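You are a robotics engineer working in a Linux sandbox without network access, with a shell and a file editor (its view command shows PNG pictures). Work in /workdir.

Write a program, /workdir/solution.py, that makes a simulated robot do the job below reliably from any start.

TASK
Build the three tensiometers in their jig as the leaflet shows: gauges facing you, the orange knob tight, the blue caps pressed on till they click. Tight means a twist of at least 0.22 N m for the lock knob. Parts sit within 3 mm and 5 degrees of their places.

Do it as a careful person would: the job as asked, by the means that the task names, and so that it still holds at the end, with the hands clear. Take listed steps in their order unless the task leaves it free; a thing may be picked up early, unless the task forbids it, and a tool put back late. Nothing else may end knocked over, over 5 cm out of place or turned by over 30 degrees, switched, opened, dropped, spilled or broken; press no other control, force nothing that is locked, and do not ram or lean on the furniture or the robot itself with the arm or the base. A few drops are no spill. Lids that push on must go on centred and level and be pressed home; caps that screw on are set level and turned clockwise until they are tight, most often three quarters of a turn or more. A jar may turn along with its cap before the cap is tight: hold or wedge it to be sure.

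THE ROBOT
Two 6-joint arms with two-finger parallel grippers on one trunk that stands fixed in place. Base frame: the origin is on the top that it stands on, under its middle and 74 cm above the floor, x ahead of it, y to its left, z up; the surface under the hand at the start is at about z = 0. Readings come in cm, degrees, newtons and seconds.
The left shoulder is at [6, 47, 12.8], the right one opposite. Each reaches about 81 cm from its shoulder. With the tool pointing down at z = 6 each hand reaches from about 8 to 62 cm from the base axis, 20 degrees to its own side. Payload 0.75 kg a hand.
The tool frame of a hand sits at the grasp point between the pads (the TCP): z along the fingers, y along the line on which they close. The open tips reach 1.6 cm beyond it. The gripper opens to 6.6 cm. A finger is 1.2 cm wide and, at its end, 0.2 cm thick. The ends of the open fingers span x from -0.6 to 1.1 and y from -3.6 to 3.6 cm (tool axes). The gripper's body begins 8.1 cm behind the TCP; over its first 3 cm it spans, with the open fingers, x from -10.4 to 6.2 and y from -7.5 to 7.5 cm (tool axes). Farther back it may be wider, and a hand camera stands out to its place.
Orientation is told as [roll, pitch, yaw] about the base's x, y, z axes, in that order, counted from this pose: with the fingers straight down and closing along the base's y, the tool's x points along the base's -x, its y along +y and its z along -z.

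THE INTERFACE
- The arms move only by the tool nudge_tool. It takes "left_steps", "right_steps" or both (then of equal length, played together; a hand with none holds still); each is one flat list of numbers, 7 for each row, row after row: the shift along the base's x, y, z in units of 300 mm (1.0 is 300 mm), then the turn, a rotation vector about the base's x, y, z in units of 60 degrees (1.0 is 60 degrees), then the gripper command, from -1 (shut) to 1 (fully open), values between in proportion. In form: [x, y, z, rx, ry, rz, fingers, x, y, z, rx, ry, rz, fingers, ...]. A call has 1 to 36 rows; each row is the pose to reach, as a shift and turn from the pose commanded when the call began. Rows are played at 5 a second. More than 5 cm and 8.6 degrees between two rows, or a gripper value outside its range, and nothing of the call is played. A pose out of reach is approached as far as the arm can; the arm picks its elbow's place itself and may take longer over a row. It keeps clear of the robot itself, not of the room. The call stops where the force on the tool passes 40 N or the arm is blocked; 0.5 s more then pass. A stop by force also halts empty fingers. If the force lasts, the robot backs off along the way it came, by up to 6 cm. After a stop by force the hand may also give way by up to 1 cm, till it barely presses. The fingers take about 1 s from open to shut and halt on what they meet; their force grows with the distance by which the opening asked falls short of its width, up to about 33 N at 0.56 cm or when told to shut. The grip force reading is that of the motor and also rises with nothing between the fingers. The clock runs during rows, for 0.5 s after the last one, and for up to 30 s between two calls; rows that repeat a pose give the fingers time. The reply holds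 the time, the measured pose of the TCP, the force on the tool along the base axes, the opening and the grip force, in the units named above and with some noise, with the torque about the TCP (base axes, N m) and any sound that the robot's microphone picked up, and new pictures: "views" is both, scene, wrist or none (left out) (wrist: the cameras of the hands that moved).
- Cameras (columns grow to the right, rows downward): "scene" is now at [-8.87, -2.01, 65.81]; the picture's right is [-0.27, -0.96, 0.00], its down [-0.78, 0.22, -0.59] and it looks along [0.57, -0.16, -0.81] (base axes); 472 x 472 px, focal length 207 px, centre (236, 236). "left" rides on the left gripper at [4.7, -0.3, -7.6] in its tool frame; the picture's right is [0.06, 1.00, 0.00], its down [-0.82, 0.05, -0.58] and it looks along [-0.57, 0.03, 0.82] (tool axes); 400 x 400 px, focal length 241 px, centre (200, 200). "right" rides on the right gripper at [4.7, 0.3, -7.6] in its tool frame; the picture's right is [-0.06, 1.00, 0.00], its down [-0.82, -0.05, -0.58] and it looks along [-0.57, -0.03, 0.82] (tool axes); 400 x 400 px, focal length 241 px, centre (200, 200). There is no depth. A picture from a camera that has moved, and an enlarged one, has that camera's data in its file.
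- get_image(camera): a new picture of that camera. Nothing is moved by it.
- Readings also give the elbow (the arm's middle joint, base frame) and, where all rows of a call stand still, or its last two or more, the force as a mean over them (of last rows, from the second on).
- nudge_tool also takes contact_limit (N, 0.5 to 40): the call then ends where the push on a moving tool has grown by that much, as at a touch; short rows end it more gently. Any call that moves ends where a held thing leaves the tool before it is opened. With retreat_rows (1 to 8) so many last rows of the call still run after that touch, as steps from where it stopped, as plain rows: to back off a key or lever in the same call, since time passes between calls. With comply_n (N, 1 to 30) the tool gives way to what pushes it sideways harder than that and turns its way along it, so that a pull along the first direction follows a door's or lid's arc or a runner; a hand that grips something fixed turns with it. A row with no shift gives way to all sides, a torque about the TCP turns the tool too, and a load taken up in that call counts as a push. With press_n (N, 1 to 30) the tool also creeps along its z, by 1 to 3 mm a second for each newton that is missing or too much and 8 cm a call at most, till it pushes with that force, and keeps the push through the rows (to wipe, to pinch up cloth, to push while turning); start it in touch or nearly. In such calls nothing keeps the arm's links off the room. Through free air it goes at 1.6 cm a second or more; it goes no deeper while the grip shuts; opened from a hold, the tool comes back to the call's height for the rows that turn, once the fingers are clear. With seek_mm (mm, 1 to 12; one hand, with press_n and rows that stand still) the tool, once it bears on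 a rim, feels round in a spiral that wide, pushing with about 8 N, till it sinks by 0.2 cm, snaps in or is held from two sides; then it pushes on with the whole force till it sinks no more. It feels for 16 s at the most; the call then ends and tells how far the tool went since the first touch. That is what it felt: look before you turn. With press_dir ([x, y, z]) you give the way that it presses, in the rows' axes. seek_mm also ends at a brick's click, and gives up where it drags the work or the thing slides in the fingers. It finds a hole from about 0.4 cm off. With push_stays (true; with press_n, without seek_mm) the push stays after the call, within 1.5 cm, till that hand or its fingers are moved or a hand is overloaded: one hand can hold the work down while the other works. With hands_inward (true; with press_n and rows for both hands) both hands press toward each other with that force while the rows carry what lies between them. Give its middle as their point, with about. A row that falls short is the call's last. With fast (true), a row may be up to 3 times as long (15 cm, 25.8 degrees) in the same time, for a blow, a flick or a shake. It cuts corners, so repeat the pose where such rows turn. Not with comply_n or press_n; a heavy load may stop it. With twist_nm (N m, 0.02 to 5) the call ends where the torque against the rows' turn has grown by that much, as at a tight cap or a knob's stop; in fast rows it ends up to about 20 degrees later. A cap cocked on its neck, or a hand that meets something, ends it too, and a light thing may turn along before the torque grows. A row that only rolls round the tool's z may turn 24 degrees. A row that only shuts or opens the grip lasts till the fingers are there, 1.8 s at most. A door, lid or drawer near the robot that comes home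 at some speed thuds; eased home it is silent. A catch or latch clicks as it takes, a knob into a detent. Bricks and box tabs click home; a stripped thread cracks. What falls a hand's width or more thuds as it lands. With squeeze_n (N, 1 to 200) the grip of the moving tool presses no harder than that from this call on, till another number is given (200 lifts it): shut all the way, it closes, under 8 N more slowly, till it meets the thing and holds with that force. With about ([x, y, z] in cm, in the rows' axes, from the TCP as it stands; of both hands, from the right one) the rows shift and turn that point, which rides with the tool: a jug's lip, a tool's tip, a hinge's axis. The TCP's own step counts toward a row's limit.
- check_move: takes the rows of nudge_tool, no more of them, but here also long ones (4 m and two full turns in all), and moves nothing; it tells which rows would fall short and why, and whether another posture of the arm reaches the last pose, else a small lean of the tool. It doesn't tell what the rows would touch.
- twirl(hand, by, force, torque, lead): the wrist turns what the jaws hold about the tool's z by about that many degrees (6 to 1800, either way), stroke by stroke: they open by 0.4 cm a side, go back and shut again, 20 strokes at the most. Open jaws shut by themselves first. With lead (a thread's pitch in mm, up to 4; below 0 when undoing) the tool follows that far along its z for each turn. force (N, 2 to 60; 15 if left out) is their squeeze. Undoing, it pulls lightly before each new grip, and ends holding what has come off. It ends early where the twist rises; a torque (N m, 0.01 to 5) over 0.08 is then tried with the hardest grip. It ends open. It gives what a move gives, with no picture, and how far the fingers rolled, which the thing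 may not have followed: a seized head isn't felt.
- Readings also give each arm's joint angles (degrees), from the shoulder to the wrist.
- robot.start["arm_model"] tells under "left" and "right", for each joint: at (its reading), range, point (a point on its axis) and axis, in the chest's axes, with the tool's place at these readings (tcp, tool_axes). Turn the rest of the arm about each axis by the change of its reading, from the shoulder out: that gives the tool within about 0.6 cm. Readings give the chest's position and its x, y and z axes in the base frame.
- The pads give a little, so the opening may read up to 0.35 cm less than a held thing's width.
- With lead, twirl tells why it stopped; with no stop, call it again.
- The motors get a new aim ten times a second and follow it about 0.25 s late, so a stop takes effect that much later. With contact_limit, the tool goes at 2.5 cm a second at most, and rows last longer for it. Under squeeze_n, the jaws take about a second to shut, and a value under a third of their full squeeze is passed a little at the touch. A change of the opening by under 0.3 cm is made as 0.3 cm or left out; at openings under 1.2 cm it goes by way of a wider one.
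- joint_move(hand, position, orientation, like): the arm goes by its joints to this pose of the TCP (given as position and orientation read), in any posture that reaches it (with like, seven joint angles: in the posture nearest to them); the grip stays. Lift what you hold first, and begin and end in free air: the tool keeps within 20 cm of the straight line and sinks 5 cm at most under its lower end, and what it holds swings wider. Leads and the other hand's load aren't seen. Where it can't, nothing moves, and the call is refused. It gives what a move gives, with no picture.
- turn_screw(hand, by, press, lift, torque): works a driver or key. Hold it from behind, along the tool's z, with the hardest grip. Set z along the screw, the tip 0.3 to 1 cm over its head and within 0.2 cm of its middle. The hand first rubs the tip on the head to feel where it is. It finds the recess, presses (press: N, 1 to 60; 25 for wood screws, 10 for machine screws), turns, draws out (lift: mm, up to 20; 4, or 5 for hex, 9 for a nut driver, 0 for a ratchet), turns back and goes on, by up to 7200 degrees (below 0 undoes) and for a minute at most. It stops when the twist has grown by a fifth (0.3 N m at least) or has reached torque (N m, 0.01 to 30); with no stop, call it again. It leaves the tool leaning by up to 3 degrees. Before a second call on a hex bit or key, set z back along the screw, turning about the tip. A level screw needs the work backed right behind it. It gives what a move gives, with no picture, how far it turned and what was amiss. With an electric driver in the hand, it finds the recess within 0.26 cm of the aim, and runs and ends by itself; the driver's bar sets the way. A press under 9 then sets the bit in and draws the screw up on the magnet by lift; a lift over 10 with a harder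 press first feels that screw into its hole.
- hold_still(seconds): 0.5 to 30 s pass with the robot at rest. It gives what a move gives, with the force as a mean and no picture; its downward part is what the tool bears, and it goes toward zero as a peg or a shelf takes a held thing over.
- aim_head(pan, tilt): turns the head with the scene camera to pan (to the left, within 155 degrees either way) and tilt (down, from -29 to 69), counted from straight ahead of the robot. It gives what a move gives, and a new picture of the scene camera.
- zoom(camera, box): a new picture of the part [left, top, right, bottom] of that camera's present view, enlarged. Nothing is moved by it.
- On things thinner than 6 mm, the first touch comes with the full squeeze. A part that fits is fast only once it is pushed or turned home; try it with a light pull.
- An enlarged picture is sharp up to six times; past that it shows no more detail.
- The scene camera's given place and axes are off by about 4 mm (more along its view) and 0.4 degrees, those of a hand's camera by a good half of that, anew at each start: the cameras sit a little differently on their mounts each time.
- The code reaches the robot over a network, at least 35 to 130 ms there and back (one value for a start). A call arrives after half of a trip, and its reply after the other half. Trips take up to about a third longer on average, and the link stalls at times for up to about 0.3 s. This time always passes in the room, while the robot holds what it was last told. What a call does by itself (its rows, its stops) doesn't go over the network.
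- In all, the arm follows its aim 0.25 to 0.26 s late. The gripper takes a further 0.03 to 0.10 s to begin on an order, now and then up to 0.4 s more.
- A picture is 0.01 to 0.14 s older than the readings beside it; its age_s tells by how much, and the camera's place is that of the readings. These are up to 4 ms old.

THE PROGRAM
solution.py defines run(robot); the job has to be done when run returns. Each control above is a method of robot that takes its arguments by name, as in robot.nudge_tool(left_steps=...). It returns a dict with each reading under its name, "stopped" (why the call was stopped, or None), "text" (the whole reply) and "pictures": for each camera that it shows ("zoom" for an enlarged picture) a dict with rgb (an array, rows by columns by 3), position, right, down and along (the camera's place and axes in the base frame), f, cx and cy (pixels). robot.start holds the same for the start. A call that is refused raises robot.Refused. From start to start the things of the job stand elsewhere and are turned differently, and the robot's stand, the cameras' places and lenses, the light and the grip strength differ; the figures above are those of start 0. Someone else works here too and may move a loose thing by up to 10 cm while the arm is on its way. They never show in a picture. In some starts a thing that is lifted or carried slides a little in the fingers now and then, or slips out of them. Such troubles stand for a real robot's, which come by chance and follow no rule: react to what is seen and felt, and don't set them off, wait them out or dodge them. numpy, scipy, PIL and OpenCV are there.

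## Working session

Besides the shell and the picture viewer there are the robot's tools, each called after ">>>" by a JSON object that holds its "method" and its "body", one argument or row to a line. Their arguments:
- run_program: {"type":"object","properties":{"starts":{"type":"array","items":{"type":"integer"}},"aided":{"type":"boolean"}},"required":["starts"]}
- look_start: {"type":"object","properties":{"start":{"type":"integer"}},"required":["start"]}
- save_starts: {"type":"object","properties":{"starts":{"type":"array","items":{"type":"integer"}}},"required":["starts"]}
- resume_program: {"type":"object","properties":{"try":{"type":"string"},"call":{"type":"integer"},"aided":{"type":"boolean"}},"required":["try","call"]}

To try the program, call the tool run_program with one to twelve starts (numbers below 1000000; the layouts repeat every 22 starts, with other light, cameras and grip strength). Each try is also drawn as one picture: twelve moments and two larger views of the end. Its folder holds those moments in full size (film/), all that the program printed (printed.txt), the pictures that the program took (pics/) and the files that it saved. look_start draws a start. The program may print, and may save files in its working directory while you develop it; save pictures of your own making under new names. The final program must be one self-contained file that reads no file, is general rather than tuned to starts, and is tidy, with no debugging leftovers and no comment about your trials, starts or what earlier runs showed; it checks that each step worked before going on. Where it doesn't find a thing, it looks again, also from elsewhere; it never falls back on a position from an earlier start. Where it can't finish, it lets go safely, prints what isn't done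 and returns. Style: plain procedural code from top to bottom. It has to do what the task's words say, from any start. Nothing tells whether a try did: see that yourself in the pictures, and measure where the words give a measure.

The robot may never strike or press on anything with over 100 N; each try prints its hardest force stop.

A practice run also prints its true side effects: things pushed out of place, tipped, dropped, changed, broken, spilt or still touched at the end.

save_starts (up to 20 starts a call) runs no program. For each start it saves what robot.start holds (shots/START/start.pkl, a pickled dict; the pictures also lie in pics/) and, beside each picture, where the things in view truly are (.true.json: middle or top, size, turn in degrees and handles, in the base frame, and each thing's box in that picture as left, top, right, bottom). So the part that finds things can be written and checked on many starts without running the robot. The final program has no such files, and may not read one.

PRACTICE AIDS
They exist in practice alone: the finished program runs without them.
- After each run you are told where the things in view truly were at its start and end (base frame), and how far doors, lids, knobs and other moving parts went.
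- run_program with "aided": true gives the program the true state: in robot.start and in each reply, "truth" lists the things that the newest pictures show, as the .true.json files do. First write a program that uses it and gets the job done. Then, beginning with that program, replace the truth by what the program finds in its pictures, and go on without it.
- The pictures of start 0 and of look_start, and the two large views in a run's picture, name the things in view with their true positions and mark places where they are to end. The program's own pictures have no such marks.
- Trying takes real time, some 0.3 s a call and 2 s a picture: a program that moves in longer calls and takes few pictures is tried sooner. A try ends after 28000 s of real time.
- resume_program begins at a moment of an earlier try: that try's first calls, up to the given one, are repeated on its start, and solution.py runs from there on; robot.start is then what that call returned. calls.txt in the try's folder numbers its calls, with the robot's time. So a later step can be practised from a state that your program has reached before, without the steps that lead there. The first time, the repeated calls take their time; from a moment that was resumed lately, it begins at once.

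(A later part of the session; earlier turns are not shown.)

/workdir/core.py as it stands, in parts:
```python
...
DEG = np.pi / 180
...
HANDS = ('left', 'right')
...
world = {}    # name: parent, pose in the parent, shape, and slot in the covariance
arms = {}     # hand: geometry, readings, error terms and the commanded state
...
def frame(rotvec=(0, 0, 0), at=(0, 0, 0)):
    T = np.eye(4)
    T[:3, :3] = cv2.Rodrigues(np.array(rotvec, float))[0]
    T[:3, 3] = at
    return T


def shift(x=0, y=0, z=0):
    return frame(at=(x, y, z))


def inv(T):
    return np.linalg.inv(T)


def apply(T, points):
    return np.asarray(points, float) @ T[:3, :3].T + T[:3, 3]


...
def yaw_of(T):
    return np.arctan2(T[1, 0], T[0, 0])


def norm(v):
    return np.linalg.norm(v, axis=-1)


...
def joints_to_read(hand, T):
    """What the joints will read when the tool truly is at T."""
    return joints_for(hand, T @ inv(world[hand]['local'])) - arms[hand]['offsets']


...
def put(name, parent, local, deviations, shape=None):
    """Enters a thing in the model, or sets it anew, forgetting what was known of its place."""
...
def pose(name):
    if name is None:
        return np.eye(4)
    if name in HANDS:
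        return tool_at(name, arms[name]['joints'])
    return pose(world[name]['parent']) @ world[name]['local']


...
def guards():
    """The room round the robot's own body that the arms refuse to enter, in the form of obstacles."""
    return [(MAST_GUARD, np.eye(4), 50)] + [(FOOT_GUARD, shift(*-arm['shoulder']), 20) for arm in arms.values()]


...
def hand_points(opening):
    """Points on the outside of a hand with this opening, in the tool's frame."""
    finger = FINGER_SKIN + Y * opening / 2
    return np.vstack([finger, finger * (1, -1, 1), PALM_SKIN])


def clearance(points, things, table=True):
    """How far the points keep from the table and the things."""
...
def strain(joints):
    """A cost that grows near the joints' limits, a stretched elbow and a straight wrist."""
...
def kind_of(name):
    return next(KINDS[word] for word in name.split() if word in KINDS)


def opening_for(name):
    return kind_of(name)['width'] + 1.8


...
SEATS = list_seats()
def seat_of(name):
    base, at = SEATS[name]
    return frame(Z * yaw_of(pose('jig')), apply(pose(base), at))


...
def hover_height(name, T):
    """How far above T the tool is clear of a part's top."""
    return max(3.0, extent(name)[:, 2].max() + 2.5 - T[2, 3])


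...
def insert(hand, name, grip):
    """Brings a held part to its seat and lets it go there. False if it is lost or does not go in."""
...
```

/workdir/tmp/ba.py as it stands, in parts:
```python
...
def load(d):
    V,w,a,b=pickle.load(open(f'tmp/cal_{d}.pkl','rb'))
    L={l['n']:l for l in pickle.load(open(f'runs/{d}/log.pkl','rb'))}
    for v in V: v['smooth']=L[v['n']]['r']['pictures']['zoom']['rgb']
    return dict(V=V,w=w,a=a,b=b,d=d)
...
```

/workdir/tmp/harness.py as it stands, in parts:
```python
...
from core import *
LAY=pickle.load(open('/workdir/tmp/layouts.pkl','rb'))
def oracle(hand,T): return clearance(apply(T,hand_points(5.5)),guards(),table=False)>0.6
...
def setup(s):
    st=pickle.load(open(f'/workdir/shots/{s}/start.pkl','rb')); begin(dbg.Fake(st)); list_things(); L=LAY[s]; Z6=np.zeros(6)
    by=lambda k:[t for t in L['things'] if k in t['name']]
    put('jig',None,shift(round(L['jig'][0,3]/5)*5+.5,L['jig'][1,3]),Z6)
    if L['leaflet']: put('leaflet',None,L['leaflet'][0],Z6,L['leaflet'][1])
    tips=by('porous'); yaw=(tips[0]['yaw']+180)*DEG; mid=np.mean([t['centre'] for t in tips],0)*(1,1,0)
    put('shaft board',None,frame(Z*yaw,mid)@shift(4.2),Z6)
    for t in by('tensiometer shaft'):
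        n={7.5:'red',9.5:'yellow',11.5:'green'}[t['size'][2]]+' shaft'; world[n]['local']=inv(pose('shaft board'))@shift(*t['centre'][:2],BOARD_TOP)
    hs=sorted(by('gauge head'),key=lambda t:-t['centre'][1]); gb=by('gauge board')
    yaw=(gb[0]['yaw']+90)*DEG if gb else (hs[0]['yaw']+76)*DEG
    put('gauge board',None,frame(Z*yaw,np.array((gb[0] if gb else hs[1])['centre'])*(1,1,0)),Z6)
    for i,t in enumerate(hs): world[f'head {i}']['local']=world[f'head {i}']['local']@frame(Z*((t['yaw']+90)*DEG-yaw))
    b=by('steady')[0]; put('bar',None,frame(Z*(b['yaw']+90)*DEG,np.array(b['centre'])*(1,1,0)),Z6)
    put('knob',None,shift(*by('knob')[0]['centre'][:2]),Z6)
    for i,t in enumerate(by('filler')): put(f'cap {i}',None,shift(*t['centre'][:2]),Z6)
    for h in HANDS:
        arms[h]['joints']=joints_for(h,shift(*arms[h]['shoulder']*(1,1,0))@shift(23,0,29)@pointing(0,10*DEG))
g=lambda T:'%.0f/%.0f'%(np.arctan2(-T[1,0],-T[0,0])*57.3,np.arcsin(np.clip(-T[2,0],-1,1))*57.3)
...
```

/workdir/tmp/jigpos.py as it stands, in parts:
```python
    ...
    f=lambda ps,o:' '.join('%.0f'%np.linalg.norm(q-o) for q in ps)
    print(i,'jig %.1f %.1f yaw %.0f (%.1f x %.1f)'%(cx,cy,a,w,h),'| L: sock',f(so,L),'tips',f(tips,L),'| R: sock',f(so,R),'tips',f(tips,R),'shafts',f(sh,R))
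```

```bash
cd /workdir && cat > tmp/why.py <<'E'
import sys; sys.path.insert(0,'/workdir/tmp')
from harness import *
s=int(sys.argv[1]); name=sys.argv[2]
setup(s)
for n in SEATS:
    if n==name: break
    put(n,'jig',inv(pose('jig'))@seat_of(n),np.zeros(6))
print('place',pose(name)[:3,3],'yaw %.0f'%(yaw_of(pose(name))/DEG),'seat',seat_of(name)[:3,3],'leaflet',pose('leaflet')[:3,3] if 'leaflet' in world else None)
kind=kind_of(name); pts=hand_points(opening_for(name))
def why(hand,T,rise,but):
    low,high=joints_to_read(hand,T),joints_to_read(hand,shift(z=rise)@T)
    if strain(low)+strain(high)/2>30: return 'J'+str((low/DEG).round().astype(int))
    worst=min((min(clearance(apply(T,pts)+Z*h,[(node['shape'],inv(pose(n)),100)],False) for h in (0,rise/2,rise)),n) for n,node in world.items() if node['shape'] and n not in but and n not in HANDS)
    gd=clearance(apply(T,pts),guards(),False)
    return '%.1f %s g%.1f tbl%.1f s%.1f'%(*worst,gd,apply(T,pts)[:,2].min(),strain(low))
for hand in HANDS:
    if norm(pose(name)[:3,3]-arms[hand]['shoulder'])>62: continue
    for grip,_ in kind['grips']:
        for t in range(kind['turns']):
            T=pose(name)@frame(Z*2*np.pi*t/kind['turns'])@grip
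            a=why(hand,T,hover_height(name,T),[])
            if kind['turns']==1: print(hand,g(T),a,'|',g(seat_of(name)@grip),why(hand,seat_of(name)@grip,kind['entry']+1.5,[name]))
            elif a[0]!='J': print(hand,g(T),a)
E
export OMP_NUM_THREADS=1; python3 tmp/why.py 7 'head 2' | grep -v "^left"; python3 tmp/why.py 21 'head 0'
```

```text
place [ 46.31 -63.83   1.58] yaw 40 seat [ 35.5  -34.45  16.5 ] leaflet [ 46.63 -60.     0.  ]
right 40/-30 -5.1 leaflet g3.0 tbl4.1 s0.1 | -0/-30 1.7 green shaft g3.0 tbl19.0 s0.0
right 40/-15 -4.1 leaflet g3.0 tbl4.1 s0.0 | -0/-15 1.7 green shaft g3.0 tbl19.0 s0.0
right 40/0 -2.1 leaflet g3.0 tbl4.2 s0.1 | -0/0 1.7 green shaft g3.0 tbl19.1 s0.0
right 40/15 -0.8 leaflet g3.0 tbl4.1 s0.1 | -0/15 1.7 green shaft g3.0 tbl19.0 s0.0
right 40/30 -0.4 leaflet g3.0 tbl4.0 s0.2 | -0/30 1.6 green shaft g3.0 tbl18.9 s0.0
right 25/-30 -5.8 leaflet g3.0 tbl4.1 s0.0 | -15/-30 1.7 green shaft g3.0 tbl19.0 s0.0
right 25/-15 -3.2 leaflet g3.0 tbl4.1 s0.0 | -15/-15 1.7 green shaft g3.0 tbl19.0 s0.0
right 25/0 -2.4 leaflet g3.0 tbl4.2 s0.0 | -15/0 1.7 green shaft g3.0 tbl19.1 s0.0
right 25/15 -2.1 leaflet g3.0 tbl4.1 s0.1 | -15/15 1.7 green shaft g3.0 tbl19.0 s0.0
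right 55/-30 -4.1 leaflet g3.0 tbl4.1 s0.1 | 15/-30 1.7 green shaft g3.0 tbl19.0 s0.0
right 55/-15 -3.9 leaflet g3.0 tbl4.1 s0.1 | 15/-15 1.7 green shaft g3.0 tbl19.0 s0.0
right 55/0 -2.9 leaflet g3.0 tbl4.2 s0.1 | 15/0 1.7 green shaft g3.0 tbl19.1 s0.0
right 55/15 -1.4 leaflet g3.0 tbl4.1 s0.1 | 15/15 1.7 green shaft g3.0 tbl19.0 s0.0
right -140/-15 -0.4 leaflet g3.0 tbl4.1 s0.2 | 180/-15 1.7 green shaft g3.0 tbl19.0 s0.3
right -140/0 -2.3 leaflet g3.0 tbl4.2 s0.2 | 180/0 1.7 green shaft g3.0 tbl19.1 s0.4
right -140/15 -4.3 leaflet g3.0 tbl4.1 s0.3 | 180/15 1.7 green shaft g3.0 tbl19.0 s0.4
right -140/30 -5.3 leaflet g3.0 tbl4.0 s0.3 | 180/30 1.6 green shaft g3.0 tbl18.9 s0.5
right -140/45 -5.2 leaflet g3.0 tbl4.1 s0.3 | 180/45 J[  16   32   66   14  126 -160]
right -155/0 -1.4 leaflet g3.0 tbl4.2 s0.3 | 165/0 1.7 green shaft g3.0 tbl19.1 s0.3
right -155/15 -3.4 leaflet g3.0 tbl4.1 s0.3 | 165/15 1.7 green shaft g3.0 tbl19.0 s0.3
right -155/30 -6.0 leaflet g3.0 tbl4.0 s0.3 | 165/30 1.6 green shaft g3.0 tbl18.9 s0.3
right -155/45 -7.0 leaflet g3.0 tbl4.1 s0.5 | 165/45 J[  11   29   70   22  121 -149]
right -125/0 -3.0 leaflet g3.0 tbl4.2 s0.2 | -165/0 1.7 green shaft g3.0 tbl19.1 s2.0
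right -125/15 -4.2 leaflet g3.0 tbl4.1 s0.2 | -165/15 J[  22   14   81    2  100 -173]
right -125/30 -4.0 leaflet g3.0 tbl4.0 s0.3 | -165/30 J[  21   24   72    3  115 -173]
right -125/45 -4.0 leaflet g3.0 tbl4.1 s0.3 | -165/45 J[  21   33   64    5  128 -173]
right -170/15 -3.8 leaflet g3.0 tbl4.1 s0.4 | 150/15 1.7 green shaft g3.0 tbl19.0 s0.3
right -170/30 -4.9 leaflet g3.0 tbl4.0 s0.4 | 150/30 1.6 green shaft g3.0 tbl18.9 s0.3
right -170/45 -6.7 leaflet g3.0 tbl4.1 s2.1 | 150/45 1.7 green shaft g3.0 tbl19.0 s0.4
right -110/15 -3.3 leaflet g3.0 tbl4.1 s0.2 | -150/15 J[ 24  14  81  -2 100 174]
right -110/30 -3.2 leaflet g3.0 tbl4.0 s0.2 | -150/30 J[ 25  24  71  -3 115 174]
right -110/45 -2.6 leaflet g3.0 tbl4.1 s0.3 | -150/45 J[ 25  33  64  -4 128 174]
place [ 38.34 -27.7    1.58] yaw 7 seat [30.5   6.28 12.5 ] leaflet [ 41.5 -17.    0. ]
right 7/-30 -7.3 leaflet g3.0 tbl4.1 s0.0 | -0/-30 J[ 57  72   0  30 122  69]
right 7/-15 -5.9 leaflet g3.0 tbl4.1 s0.0 | -0/-15 J[ 60  69   0  15 117  67]
right 7/0 -2.8 leaflet g3.0 tbl4.2 s0.0 | -0/0 J[ 65  68   0   0 112  65]
right 7/15 0.6 leaflet g3.0 tbl4.1 s0.0 | -0/15 J[ 70  68   0 -15 107  65]
right 7/30 0.9 head 0 g3.0 tbl4.0 s0.5 | -0/30 J[ 75  57  25 -29  90  73]
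right -8/-30 -7.5 leaflet g3.0 tbl4.1 s0.0 | -15/-30 J[ 55  71   0  32 116  83]
right -8/-15 -5.9 leaflet g3.0 tbl4.1 s0.0 | -15/-15 J[ 60  69   0  16 114  81]
right -8/0 -2.9 leaflet g3.0 tbl4.2 s0.0 | -15/0 J[ 65  68   0   0 112  80]
right -8/15 0.6 leaflet g3.0 tbl4.1 s0.1 | -15/15 J[ 70  68   0 -16 110  80]
right 22/-30 -7.2 leaflet g3.0 tbl4.1 s0.0 | 15/-30 J[ 58  72   0  26 128  55]
right 22/-15 -5.6 leaflet g3.0 tbl4.1 s0.0 | 15/-15 J[ 61  70   0  13 120  52]
right 22/0 -2.7 leaflet g3.0 tbl4.2 s0.0 | 15/0 J[ 65  68   0   0 112  50]
right 22/15 0.6 leaflet g3.0 tbl4.1 s0.0 | 15/15 J[ 69  61  12 -12  98  52]
right -173/-15 0.9 head 0 g3.0 tbl4.1 s0.3 | 180/-15 J[  71   68    0  -15  107 -114]
right -173/0 0.9 head 0 g3.0 tbl4.2 s0.4 | 180/0 J[  66   68    0    0  112 -114]
right -173/15 -1.0 leaflet g3.0 tbl4.1 s0.5 | 180/15 J[  61   69    0   15  118 -113]
right -173/30 -3.6 leaflet g3.0 tbl4.0 s0.7 | 180/30 J[  57   71    0   30  122 -110]
right -173/45 -5.7 leaflet g3.0 tbl4.1 s0.7 | 180/45 J[  54   75    0   45  126 -105]
right 172/0 0.8 head 0 g3.0 tbl4.2 s0.3 | 165/0 J[ 66  68   0   0 112 -99]
right 172/15 -1.0 leaflet g3.0 tbl4.1 s0.3 | 165/15 J[ 61  69   0  16 114 -98]
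right 172/30 -3.6 leaflet g3.0 tbl4.0 s0.4 | 165/30 J[ 56  71   0  32 116 -97]
right 172/45 -5.7 leaflet g3.0 tbl4.1 s0.4 | 165/45 J[ 52  74   0  47 117 -94]
right -158/0 0.8 head 0 g3.0 tbl4.2 s1.8 | -165/0 J[  66   68    0    0  112 -129]
right -158/15 J[  30   31   86    2   78 -173] | -165/15 J[  62   69    0   13  120 -128]
right -158/30 J[  29   42   73    3   95 -174] | -165/30 J[  59   72    0   26  128 -124]
right -158/45 J[  28   52   60    5  112 -174] | -165/45 J[  56   75    0   40  134 -118]
right 157/15 -0.9 leaflet g3.0 tbl4.1 s0.3 | 150/15 J[ 60  68   0  16 111 -84]
right 157/30 -3.2 leaflet g3.0 tbl4.0 s0.3 | 150/30 J[ 55  70   0  32 110 -84]
right 157/45 -5.7 leaflet g3.0 tbl4.1 s0.4 | 150/45 J[ 51  73   0  47 108 -84]
right -143/15 J[ 32  31  86  -1  78 175] | -150/15 J[  63   70    0   10  123 -143]
right -143/30 J[ 32  42  73  -2  96 176] | -150/30 J[  60   72    0   20  132 -139]
right -143/45 J[ 33  53  60  -3 113 176] | -150/45 J[  59   76    0   32  141 -133]
```

```bash
cd /workdir && ls shots | tr '\n' ' '; ls shots/7 shots/7/pics; python3 - <<'E'
from PIL import Image
import numpy as np
ims=[]
for s in (6,7,21,9):
    im=Image.open(f'shots/{s}/pics/000_scene.png').convert('RGB').crop((100,100,472,360)).resize((930,650),Image.LANCZOS); ims.append(np.array(im))
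Image.fromarray(np.vstack([np.hstack(ims[:2]),np.hstack(ims[2:])])).save('tmp/a.png')
E
```

```text
0 1 10 11 12 13 14 15 16 17 18 19 2 20 21 3 4 5 6 7 8 9 shots/7:
pics
start.pkl

shots/7/pics:
000_left.json
000_left.png
000_left.true.json
000_right.json
000_right.png
000_right.true.json
000_scene.json
000_scene.png
000_scene.true.json
```

View /workdir/tmp/a.png

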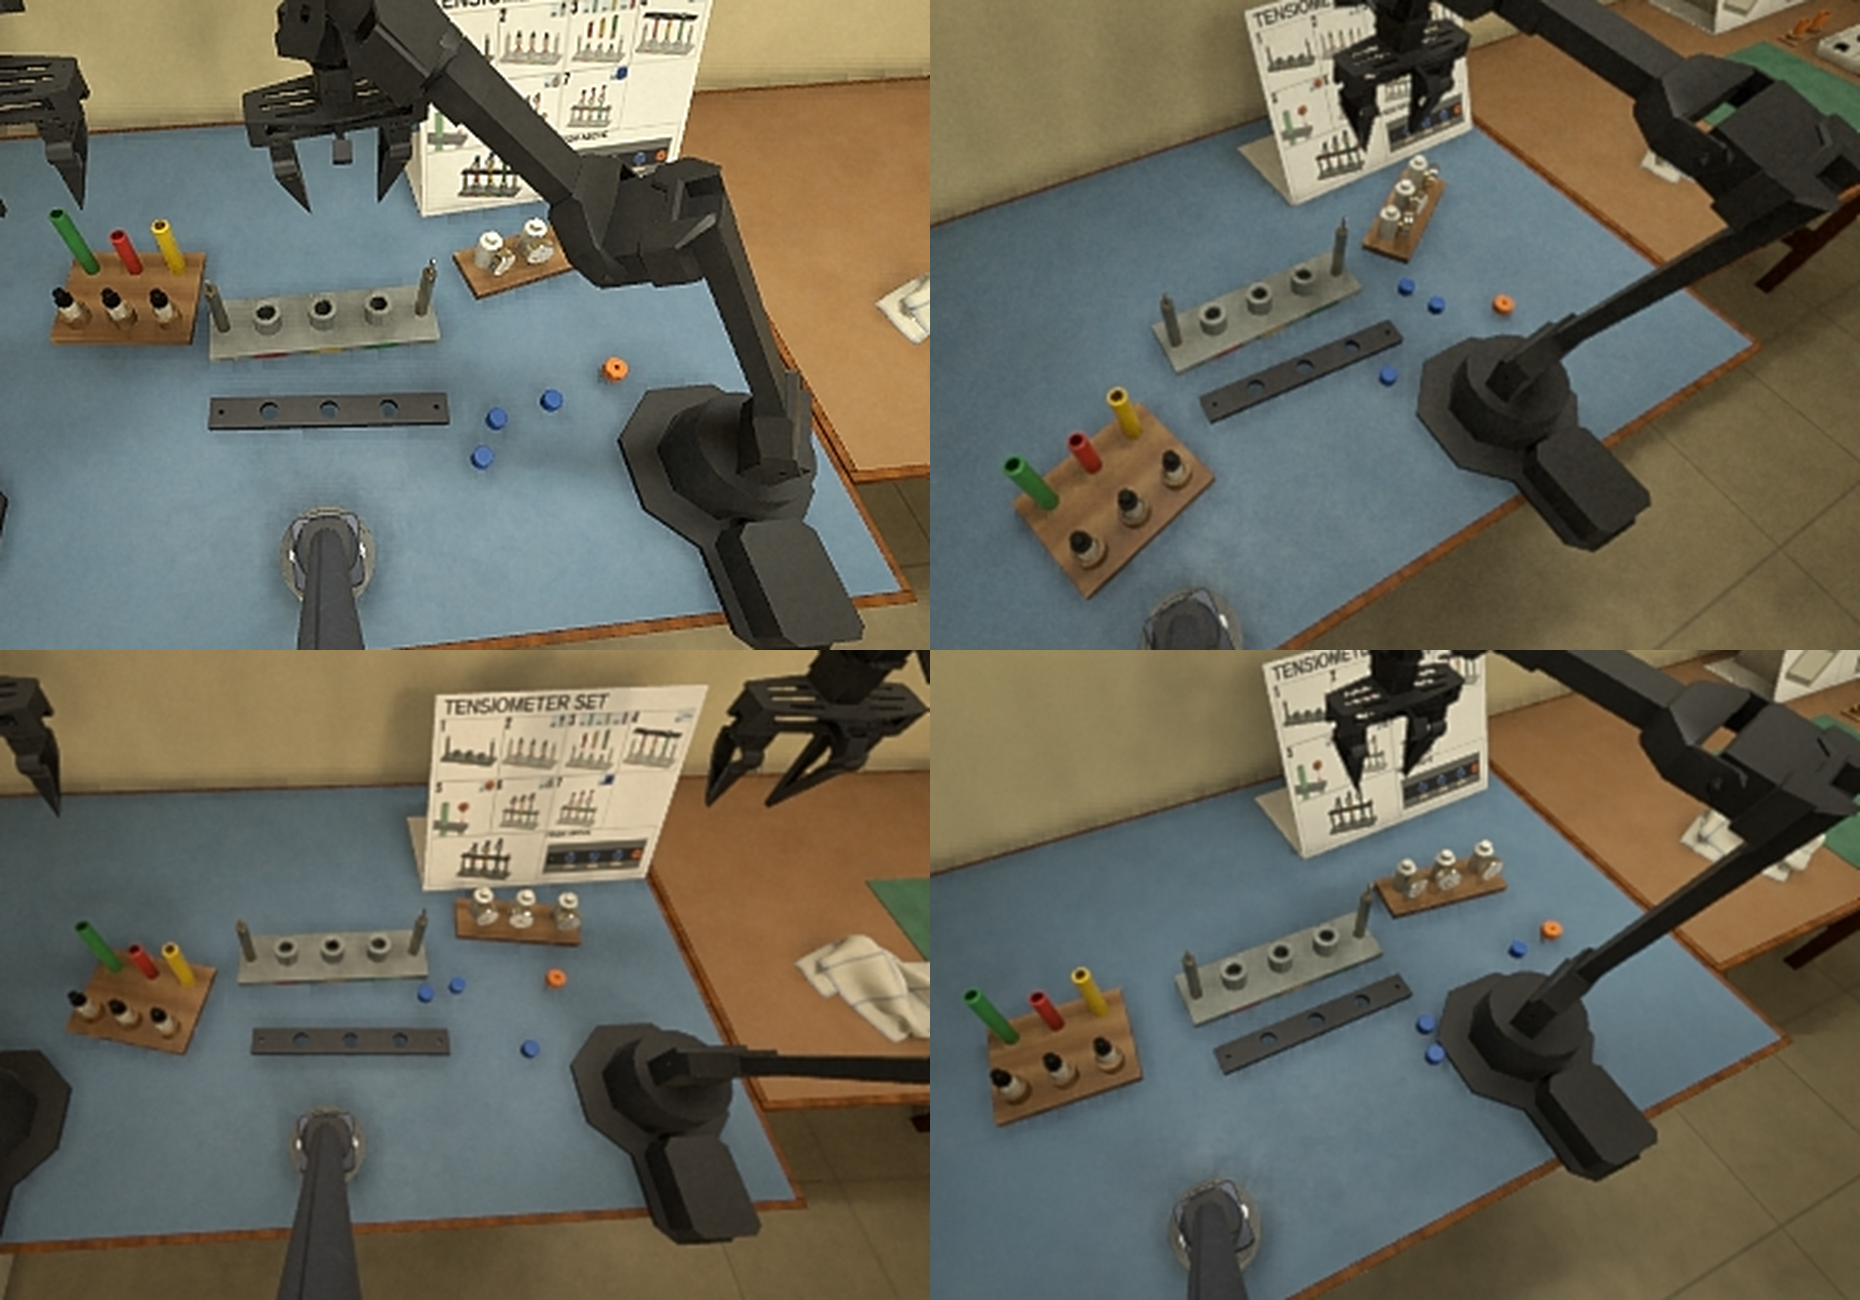

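```bash
cd /workdir && export OMP_NUM_THREADS=1; python3 - <<'E'
import pickle,numpy as np
np.set_printoptions(precision=1,suppress=True)
L=pickle.load(open('tmp/layouts.pkl','rb'))
for s in range(22):
    r=''
    try:
        w=pickle.load(open(f'runs/020_start{s}/cp_tip_0.pkl','rb'))[0]; r=w['leaflet']['local'][:2,3] if 'leaflet' in w else None
    except FileNotFoundError: pass
    caps=[np.array(t['centre'][:2]) for t in L[s]['things'] if 'filler' in t['name'] or 'knob' in t['name']]
    hs=[t['centre'][:2] for t in L[s]['things'] if 'gauge head' in t['name']]
    print(s,'jig',L[s]['jig'][:2,3],'leaf',L[s]['leaflet'][0][:2,3] if L[s]['leaflet'] else None,r,'heads',np.array(hs)[[0,-1]].ravel(),'cap dist to shoulder',np.array(sorted(np.linalg.norm(c-(6,-47)) for c in caps)))
E
python3 tmp/why.py 9 'cap 0'; python3 tmp/why.py 9 'cap 1' | head -30
```

```text
0 jig [ 31.2 -12.8] leaf [ 41.5 -38. ]  heads [ 40.6 -36.9  35.9 -49.9] cap dist to shoulder [18.1 18.3 19.5 21.7]
1 jig [ 30.4 -11.9] leaf [ 52.5 -20. ] [ 53.  -20.5] heads [ 40.7 -36.1  34.  -48.2] cap dist to shoulder [13.2 15.7 17.3 21.6]
2 jig [ 30.1 -12.1] leaf [ 40. -45.] [ 48. -25.] heads [ 40.5 -38.6  38.7 -52.4] cap dist to shoulder [15.3 18.2 22.1 27.2]
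3 jig [ 31.1 -11.7] leaf [ 53.  -21.6] [ 53. -22.] heads [ 41.  -35.3  36.6 -48.4] cap dist to shoulder [17.6 19.9 20.5 25.3]
4 jig [ 35.3 -26.5] leaf [ 46.4 -31. ] [ 47. -31.] heads [ 37.5 -53.2  40.1 -66.8] cap dist to shoulder [16.3 20.8 21.5 21.5]
5 jig [ 30.8 -11.6] leaf [ 50. -19.] [ 50. -19.] heads [ 35.3 -36.   40.7 -48.7] cap dist to shoulder [12.8 16.6 17.1 22.5]
6 jig [30.  -2.1] leaf [ 41.5 -26. ] [ 49.5 -17. ] heads [ 37.4 -26.7  38.9 -33.1] cap dist to shoulder [15.4 19.7 25.9 27.7]
7 jig [ 35.5 -26.9] leaf [ 46.6 -60. ] [ 53. -42.] heads [ 37.8 -52.9  45.5 -64.4] cap dist to shoulder [14.7 16.8 17.5 22.3]
8 jig [ 35.5 -26.9] leaf [ 40.5 -49. ] [ 49.  -28.4] heads [ 36.2 -47.9  35.8 -61.8] cap dist to shoulder [12.9 15.8 20.9 23.1]
9 jig [ 30.5 -22.3] leaf [ 51. -35.]  heads [ 35.5 -47.1  33.9 -60.9] cap dist to shoulder [12.1 12.5 15.8 21.1]
10 jig [26.  -6.9] leaf [ 36.5 -30.3]  heads [ 28.9 -30.   34.2 -42.8] cap dist to shoulder [14.  20.7 23.7 25.8]
11 jig [ 31.3 -12.1] leaf [ 49. -19.]  heads [ 35.8 -33.3  36.  -47.1] cap dist to shoulder [17.4 17.9 22.8 23.3]
12 jig [ 30.3 -16.7] leaf [ 47. -22.]  heads [ 31.  -44.3  35.7 -57.4] cap dist to shoulder [12.9 13.3 17.  26.9]
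13 jig [ 35.6 -27.1] leaf [ 49. -55.]  heads [ 43.3 -52.9  42.8 -66.8] cap dist to shoulder [13.6 19.1 25.5 28.3]
14 jig [ 30.8 -11.9] leaf [ 51. -20.]  heads [ 35.8 -35.8  34.5 -49.6] cap dist to shoulder [15.6 16.7 22.  22.6]
15 jig [ 30.2 -11.3] leaf [ 50.1 -20. ]  heads [ 41.  -29.6  40.  -43.4] cap dist to shoulder [14.1 17.7 17.9 23.2]
16 jig [ 30.5 -12.1] leaf [ 51.5 -16. ]  heads [ 39.6 -33.3  34.9 -46.3] cap dist to shoulder [16.3 17.7 20.6 24.8]
17 jig [ 31.1 -11.9] leaf [ 47.5 -27.3]  heads [ 37.6 -37.2  39.9 -50.9] cap dist to shoulder [14.7 17.9 20.2 21. ]
18 jig [25.8 -7.5] leaf [ 46. -21.]  heads [ 31.6 -31.4  35.5 -44.7] cap dist to shoulder [16.4 17.2 21.4 21.4]
19 jig [25.6 -7.2] leaf [ 45.  -19.7]  heads [ 33.3 -27.1  36.  -40.7] cap dist to shoulder [15.7 16.2 19.2 23.6]
20 jig [ 30.5 -21.3] leaf [ 51. -22.]  heads [ 39.  -48.4  41.1 -62.1] cap dist to shoulder [13.2 13.8 14.4 23.1]
21 jig [30.1 -1.2] leaf [ 41.5 -17. ]  heads [ 37.4 -27.8  35.6 -41.6] cap dist to shoulder [17.2 20.5 30.9 34.7]
place [  8.3 -35.1   0. ] yaw 0 seat [ 30.5  -14.85  17.  ] leaflet [ 51. -35.   0.]
right -0/-30 -0.2 right foot g-3.0 tbl0.3 s0.0
right 15/-30 -0.1 right foot g-2.4 tbl0.3 s0.0
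right 30/-30 0.0 right foot g-1.4 tbl0.3 s0.0
right 45/-30 0.1 right foot g-0.9 tbl0.3 s0.0
right 60/-30 0.5 right foot g-0.5 tbl0.3 s0.0
right -60/-30 -3.6 right foot g-3.7 tbl0.3 s0.1
right -45/-30 -1.9 right foot g-3.7 tbl0.3 s0.1
right -30/-30 -0.5 right foot g-3.6 tbl0.3 s0.1
right -15/-30 -0.2 right foot g-3.3 tbl0.3 s0.0
right -0/-15 -0.2 right foot g-3.1 tbl0.4 s0.0
right 15/-15 -0.2 right foot g-2.8 tbl0.4 s0.0
right 30/-15 -0.1 right foot g-2.2 tbl0.4 s0.0
right 45/-15 0.2 right foot g-1.4 tbl0.4 s0.0
right 60/-15 0.7 right foot g-0.6 tbl0.4 s0.0
right -90/-15 -3.7 right foot g-2.7 tbl0.4 s0.4
right -75/-15 -1.5 right foot g-3.1 tbl0.4 s0.2
right -60/-15 -1.2 right foot g-3.3 tbl0.4 s0.2
right -45/-15 -1.8 right foot g-3.4 tbl0.4 s0.1
right -30/-15 -0.5 right foot g-3.4 tbl0.4 s0.1
right -15/-15 -0.2 right foot g-3.1 tbl0.4 s0.1
right 90/15 -1.0 right foot g-2.2 tbl0.3 s0.0
right 105/15 -0.4 right foot g-2.6 tbl0.3 s0.0
right 120/15 -1.5 right foot g-3.3 tbl0.3 s0.1
right 135/15 -1.9 right foot g-3.6 tbl0.3 s0.1
right 150/15 -0.5 right foot g-3.6 tbl0.3 s0.2
right 165/15 -0.2 right foot g-3.3 tbl0.3 s0.2
right 180/15 -0.2 right foot g-2.9 tbl0.3 s0.3
right -165/15 -0.2 right foot g-2.6 tbl0.3 s0.3
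right -150/15 -0.1 right foot g-2.3 tbl0.3 s0.4
right -135/15 0.2 right foot g-1.6 tbl0.3 s0.5
right -120/15 -0.5 right foot g-0.9 tbl0.3 s1.5
right 105/30 -2.3 right foot g-3.4 tbl0.3 s0.2
right 120/30 -3.7 right foot g-3.9 tbl0.3 s0.3
right 135/30 -1.9 right foot g-3.9 tbl0.3 s0.3
right 150/30 -0.5 right foot g-3.9 tbl0.3 s0.3
right 165/30 -0.2 right foot g-3.4 tbl0.3 s0.4
right 180/30 -0.2 right foot g-2.6 tbl0.3 s0.4
right -165/30 -0.2 right foot g-2.2 tbl0.3 s0.4
right -150/30 0.0 right foot g-1.5 tbl0.3 s0.6
right -135/30 0.1 right foot g-0.9 tbl0.3 s1.2
right 120/45 -3.6 right foot g-3.9 tbl0.3 s0.4
right 135/45 -2.4 right foot g-3.9 tbl0.3 s0.5
right 150/45 -1.2 right foot g-3.9 tbl0.3 s0.5
right 165/45 -0.1 right foot g-3.3 tbl0.3 s0.5
right 180/45 -0.2 right foot g-2.4 tbl0.3 s0.7
right -165/45 -0.1 right foot g-1.6 tbl0.3 s0.9
right -150/45 -0.0 right foot g-1.2 tbl0.3 s1.4
right -135/45 0.0 cap 1 g-1.0 tbl0.3 s2.0
place [ 12.8 -36.5   0. ] yaw 0 seat [ 30.5  -22.35  19.  ] leaflet [ 51. -35.   0.]
right -0/-30 -0.5 bar g-1.6 tbl0.3 s0.0
right 15/-30 -0.5 bar g-0.7 tbl0.3 s0.0
right 30/-30 -0.3 bar g-0.4 tbl0.3 s0.0
right 45/-30 0.9 cap 1 g0.1 tbl0.3 s0.0
right 60/-30 0.9 cap 1 g0.5 tbl0.3 s0.0
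right 75/-30 0.9 cap 1 g-0.1 tbl0.3 s0.0
right 90/-30 0.5 right foot g-0.5 tbl0.3 s0.0
right -90/-30 -2.4 right foot g-3.7 tbl0.3 s0.1
right -75/-30 -2.7 right foot g-3.7 tbl0.3 s0.1
right -60/-30 -0.8 right foot g-3.6 tbl0.3 s0.1
right -45/-30 -0.1 right foot g-3.1 tbl0.3 s0.1
right -30/-30 0.1 right foot g-2.8 tbl0.3 s0.0
right -15/-30 0.0 right foot g-2.5 tbl0.3 s0.0
right -0/-15 0.2 right foot g-2.3 tbl0.4 s0.0
right 15/-15 0.4 right foot g-1.5 tbl0.4 s0.0
right 30/-15 0.8 right foot g-0.7 tbl0.4 s0.0
right 45/-15 0.9 cap 1 g0.2 tbl0.4 s0.0
right 60/-15 0.9 cap 1 g0.6 tbl0.4 s0.0
right 75/-15 0.9 cap 1 g-0.1 tbl0.4 s0.0
right 90/-15 0.6 right foot g-1.0 tbl0.4 s0.0
right 105/-15 0.3 right foot g-1.9 tbl0.4 s0.0
right -135/-15 -3.7 right foot g-2.6 tbl0.4 s0.4
right -105/-15 -2.9 right foot g-2.7 tbl0.4 s0.3
right -90/-15 -0.3 right foot g-3.0 tbl0.4 s0.2
right -75/-15 -1.4 right foot g-3.3 tbl0.4 s0.2
right -60/-15 -0.8 right foot g-3.3 tbl0.4 s0.1
right -45/-15 0.2 right foot g-2.9 tbl0.4 s0.1
right -30/-15 0.2 right foot g-2.9 tbl0.4 s0.1
right -15/-15 0.1 right foot g-2.7 tbl0.4 s0.0
```

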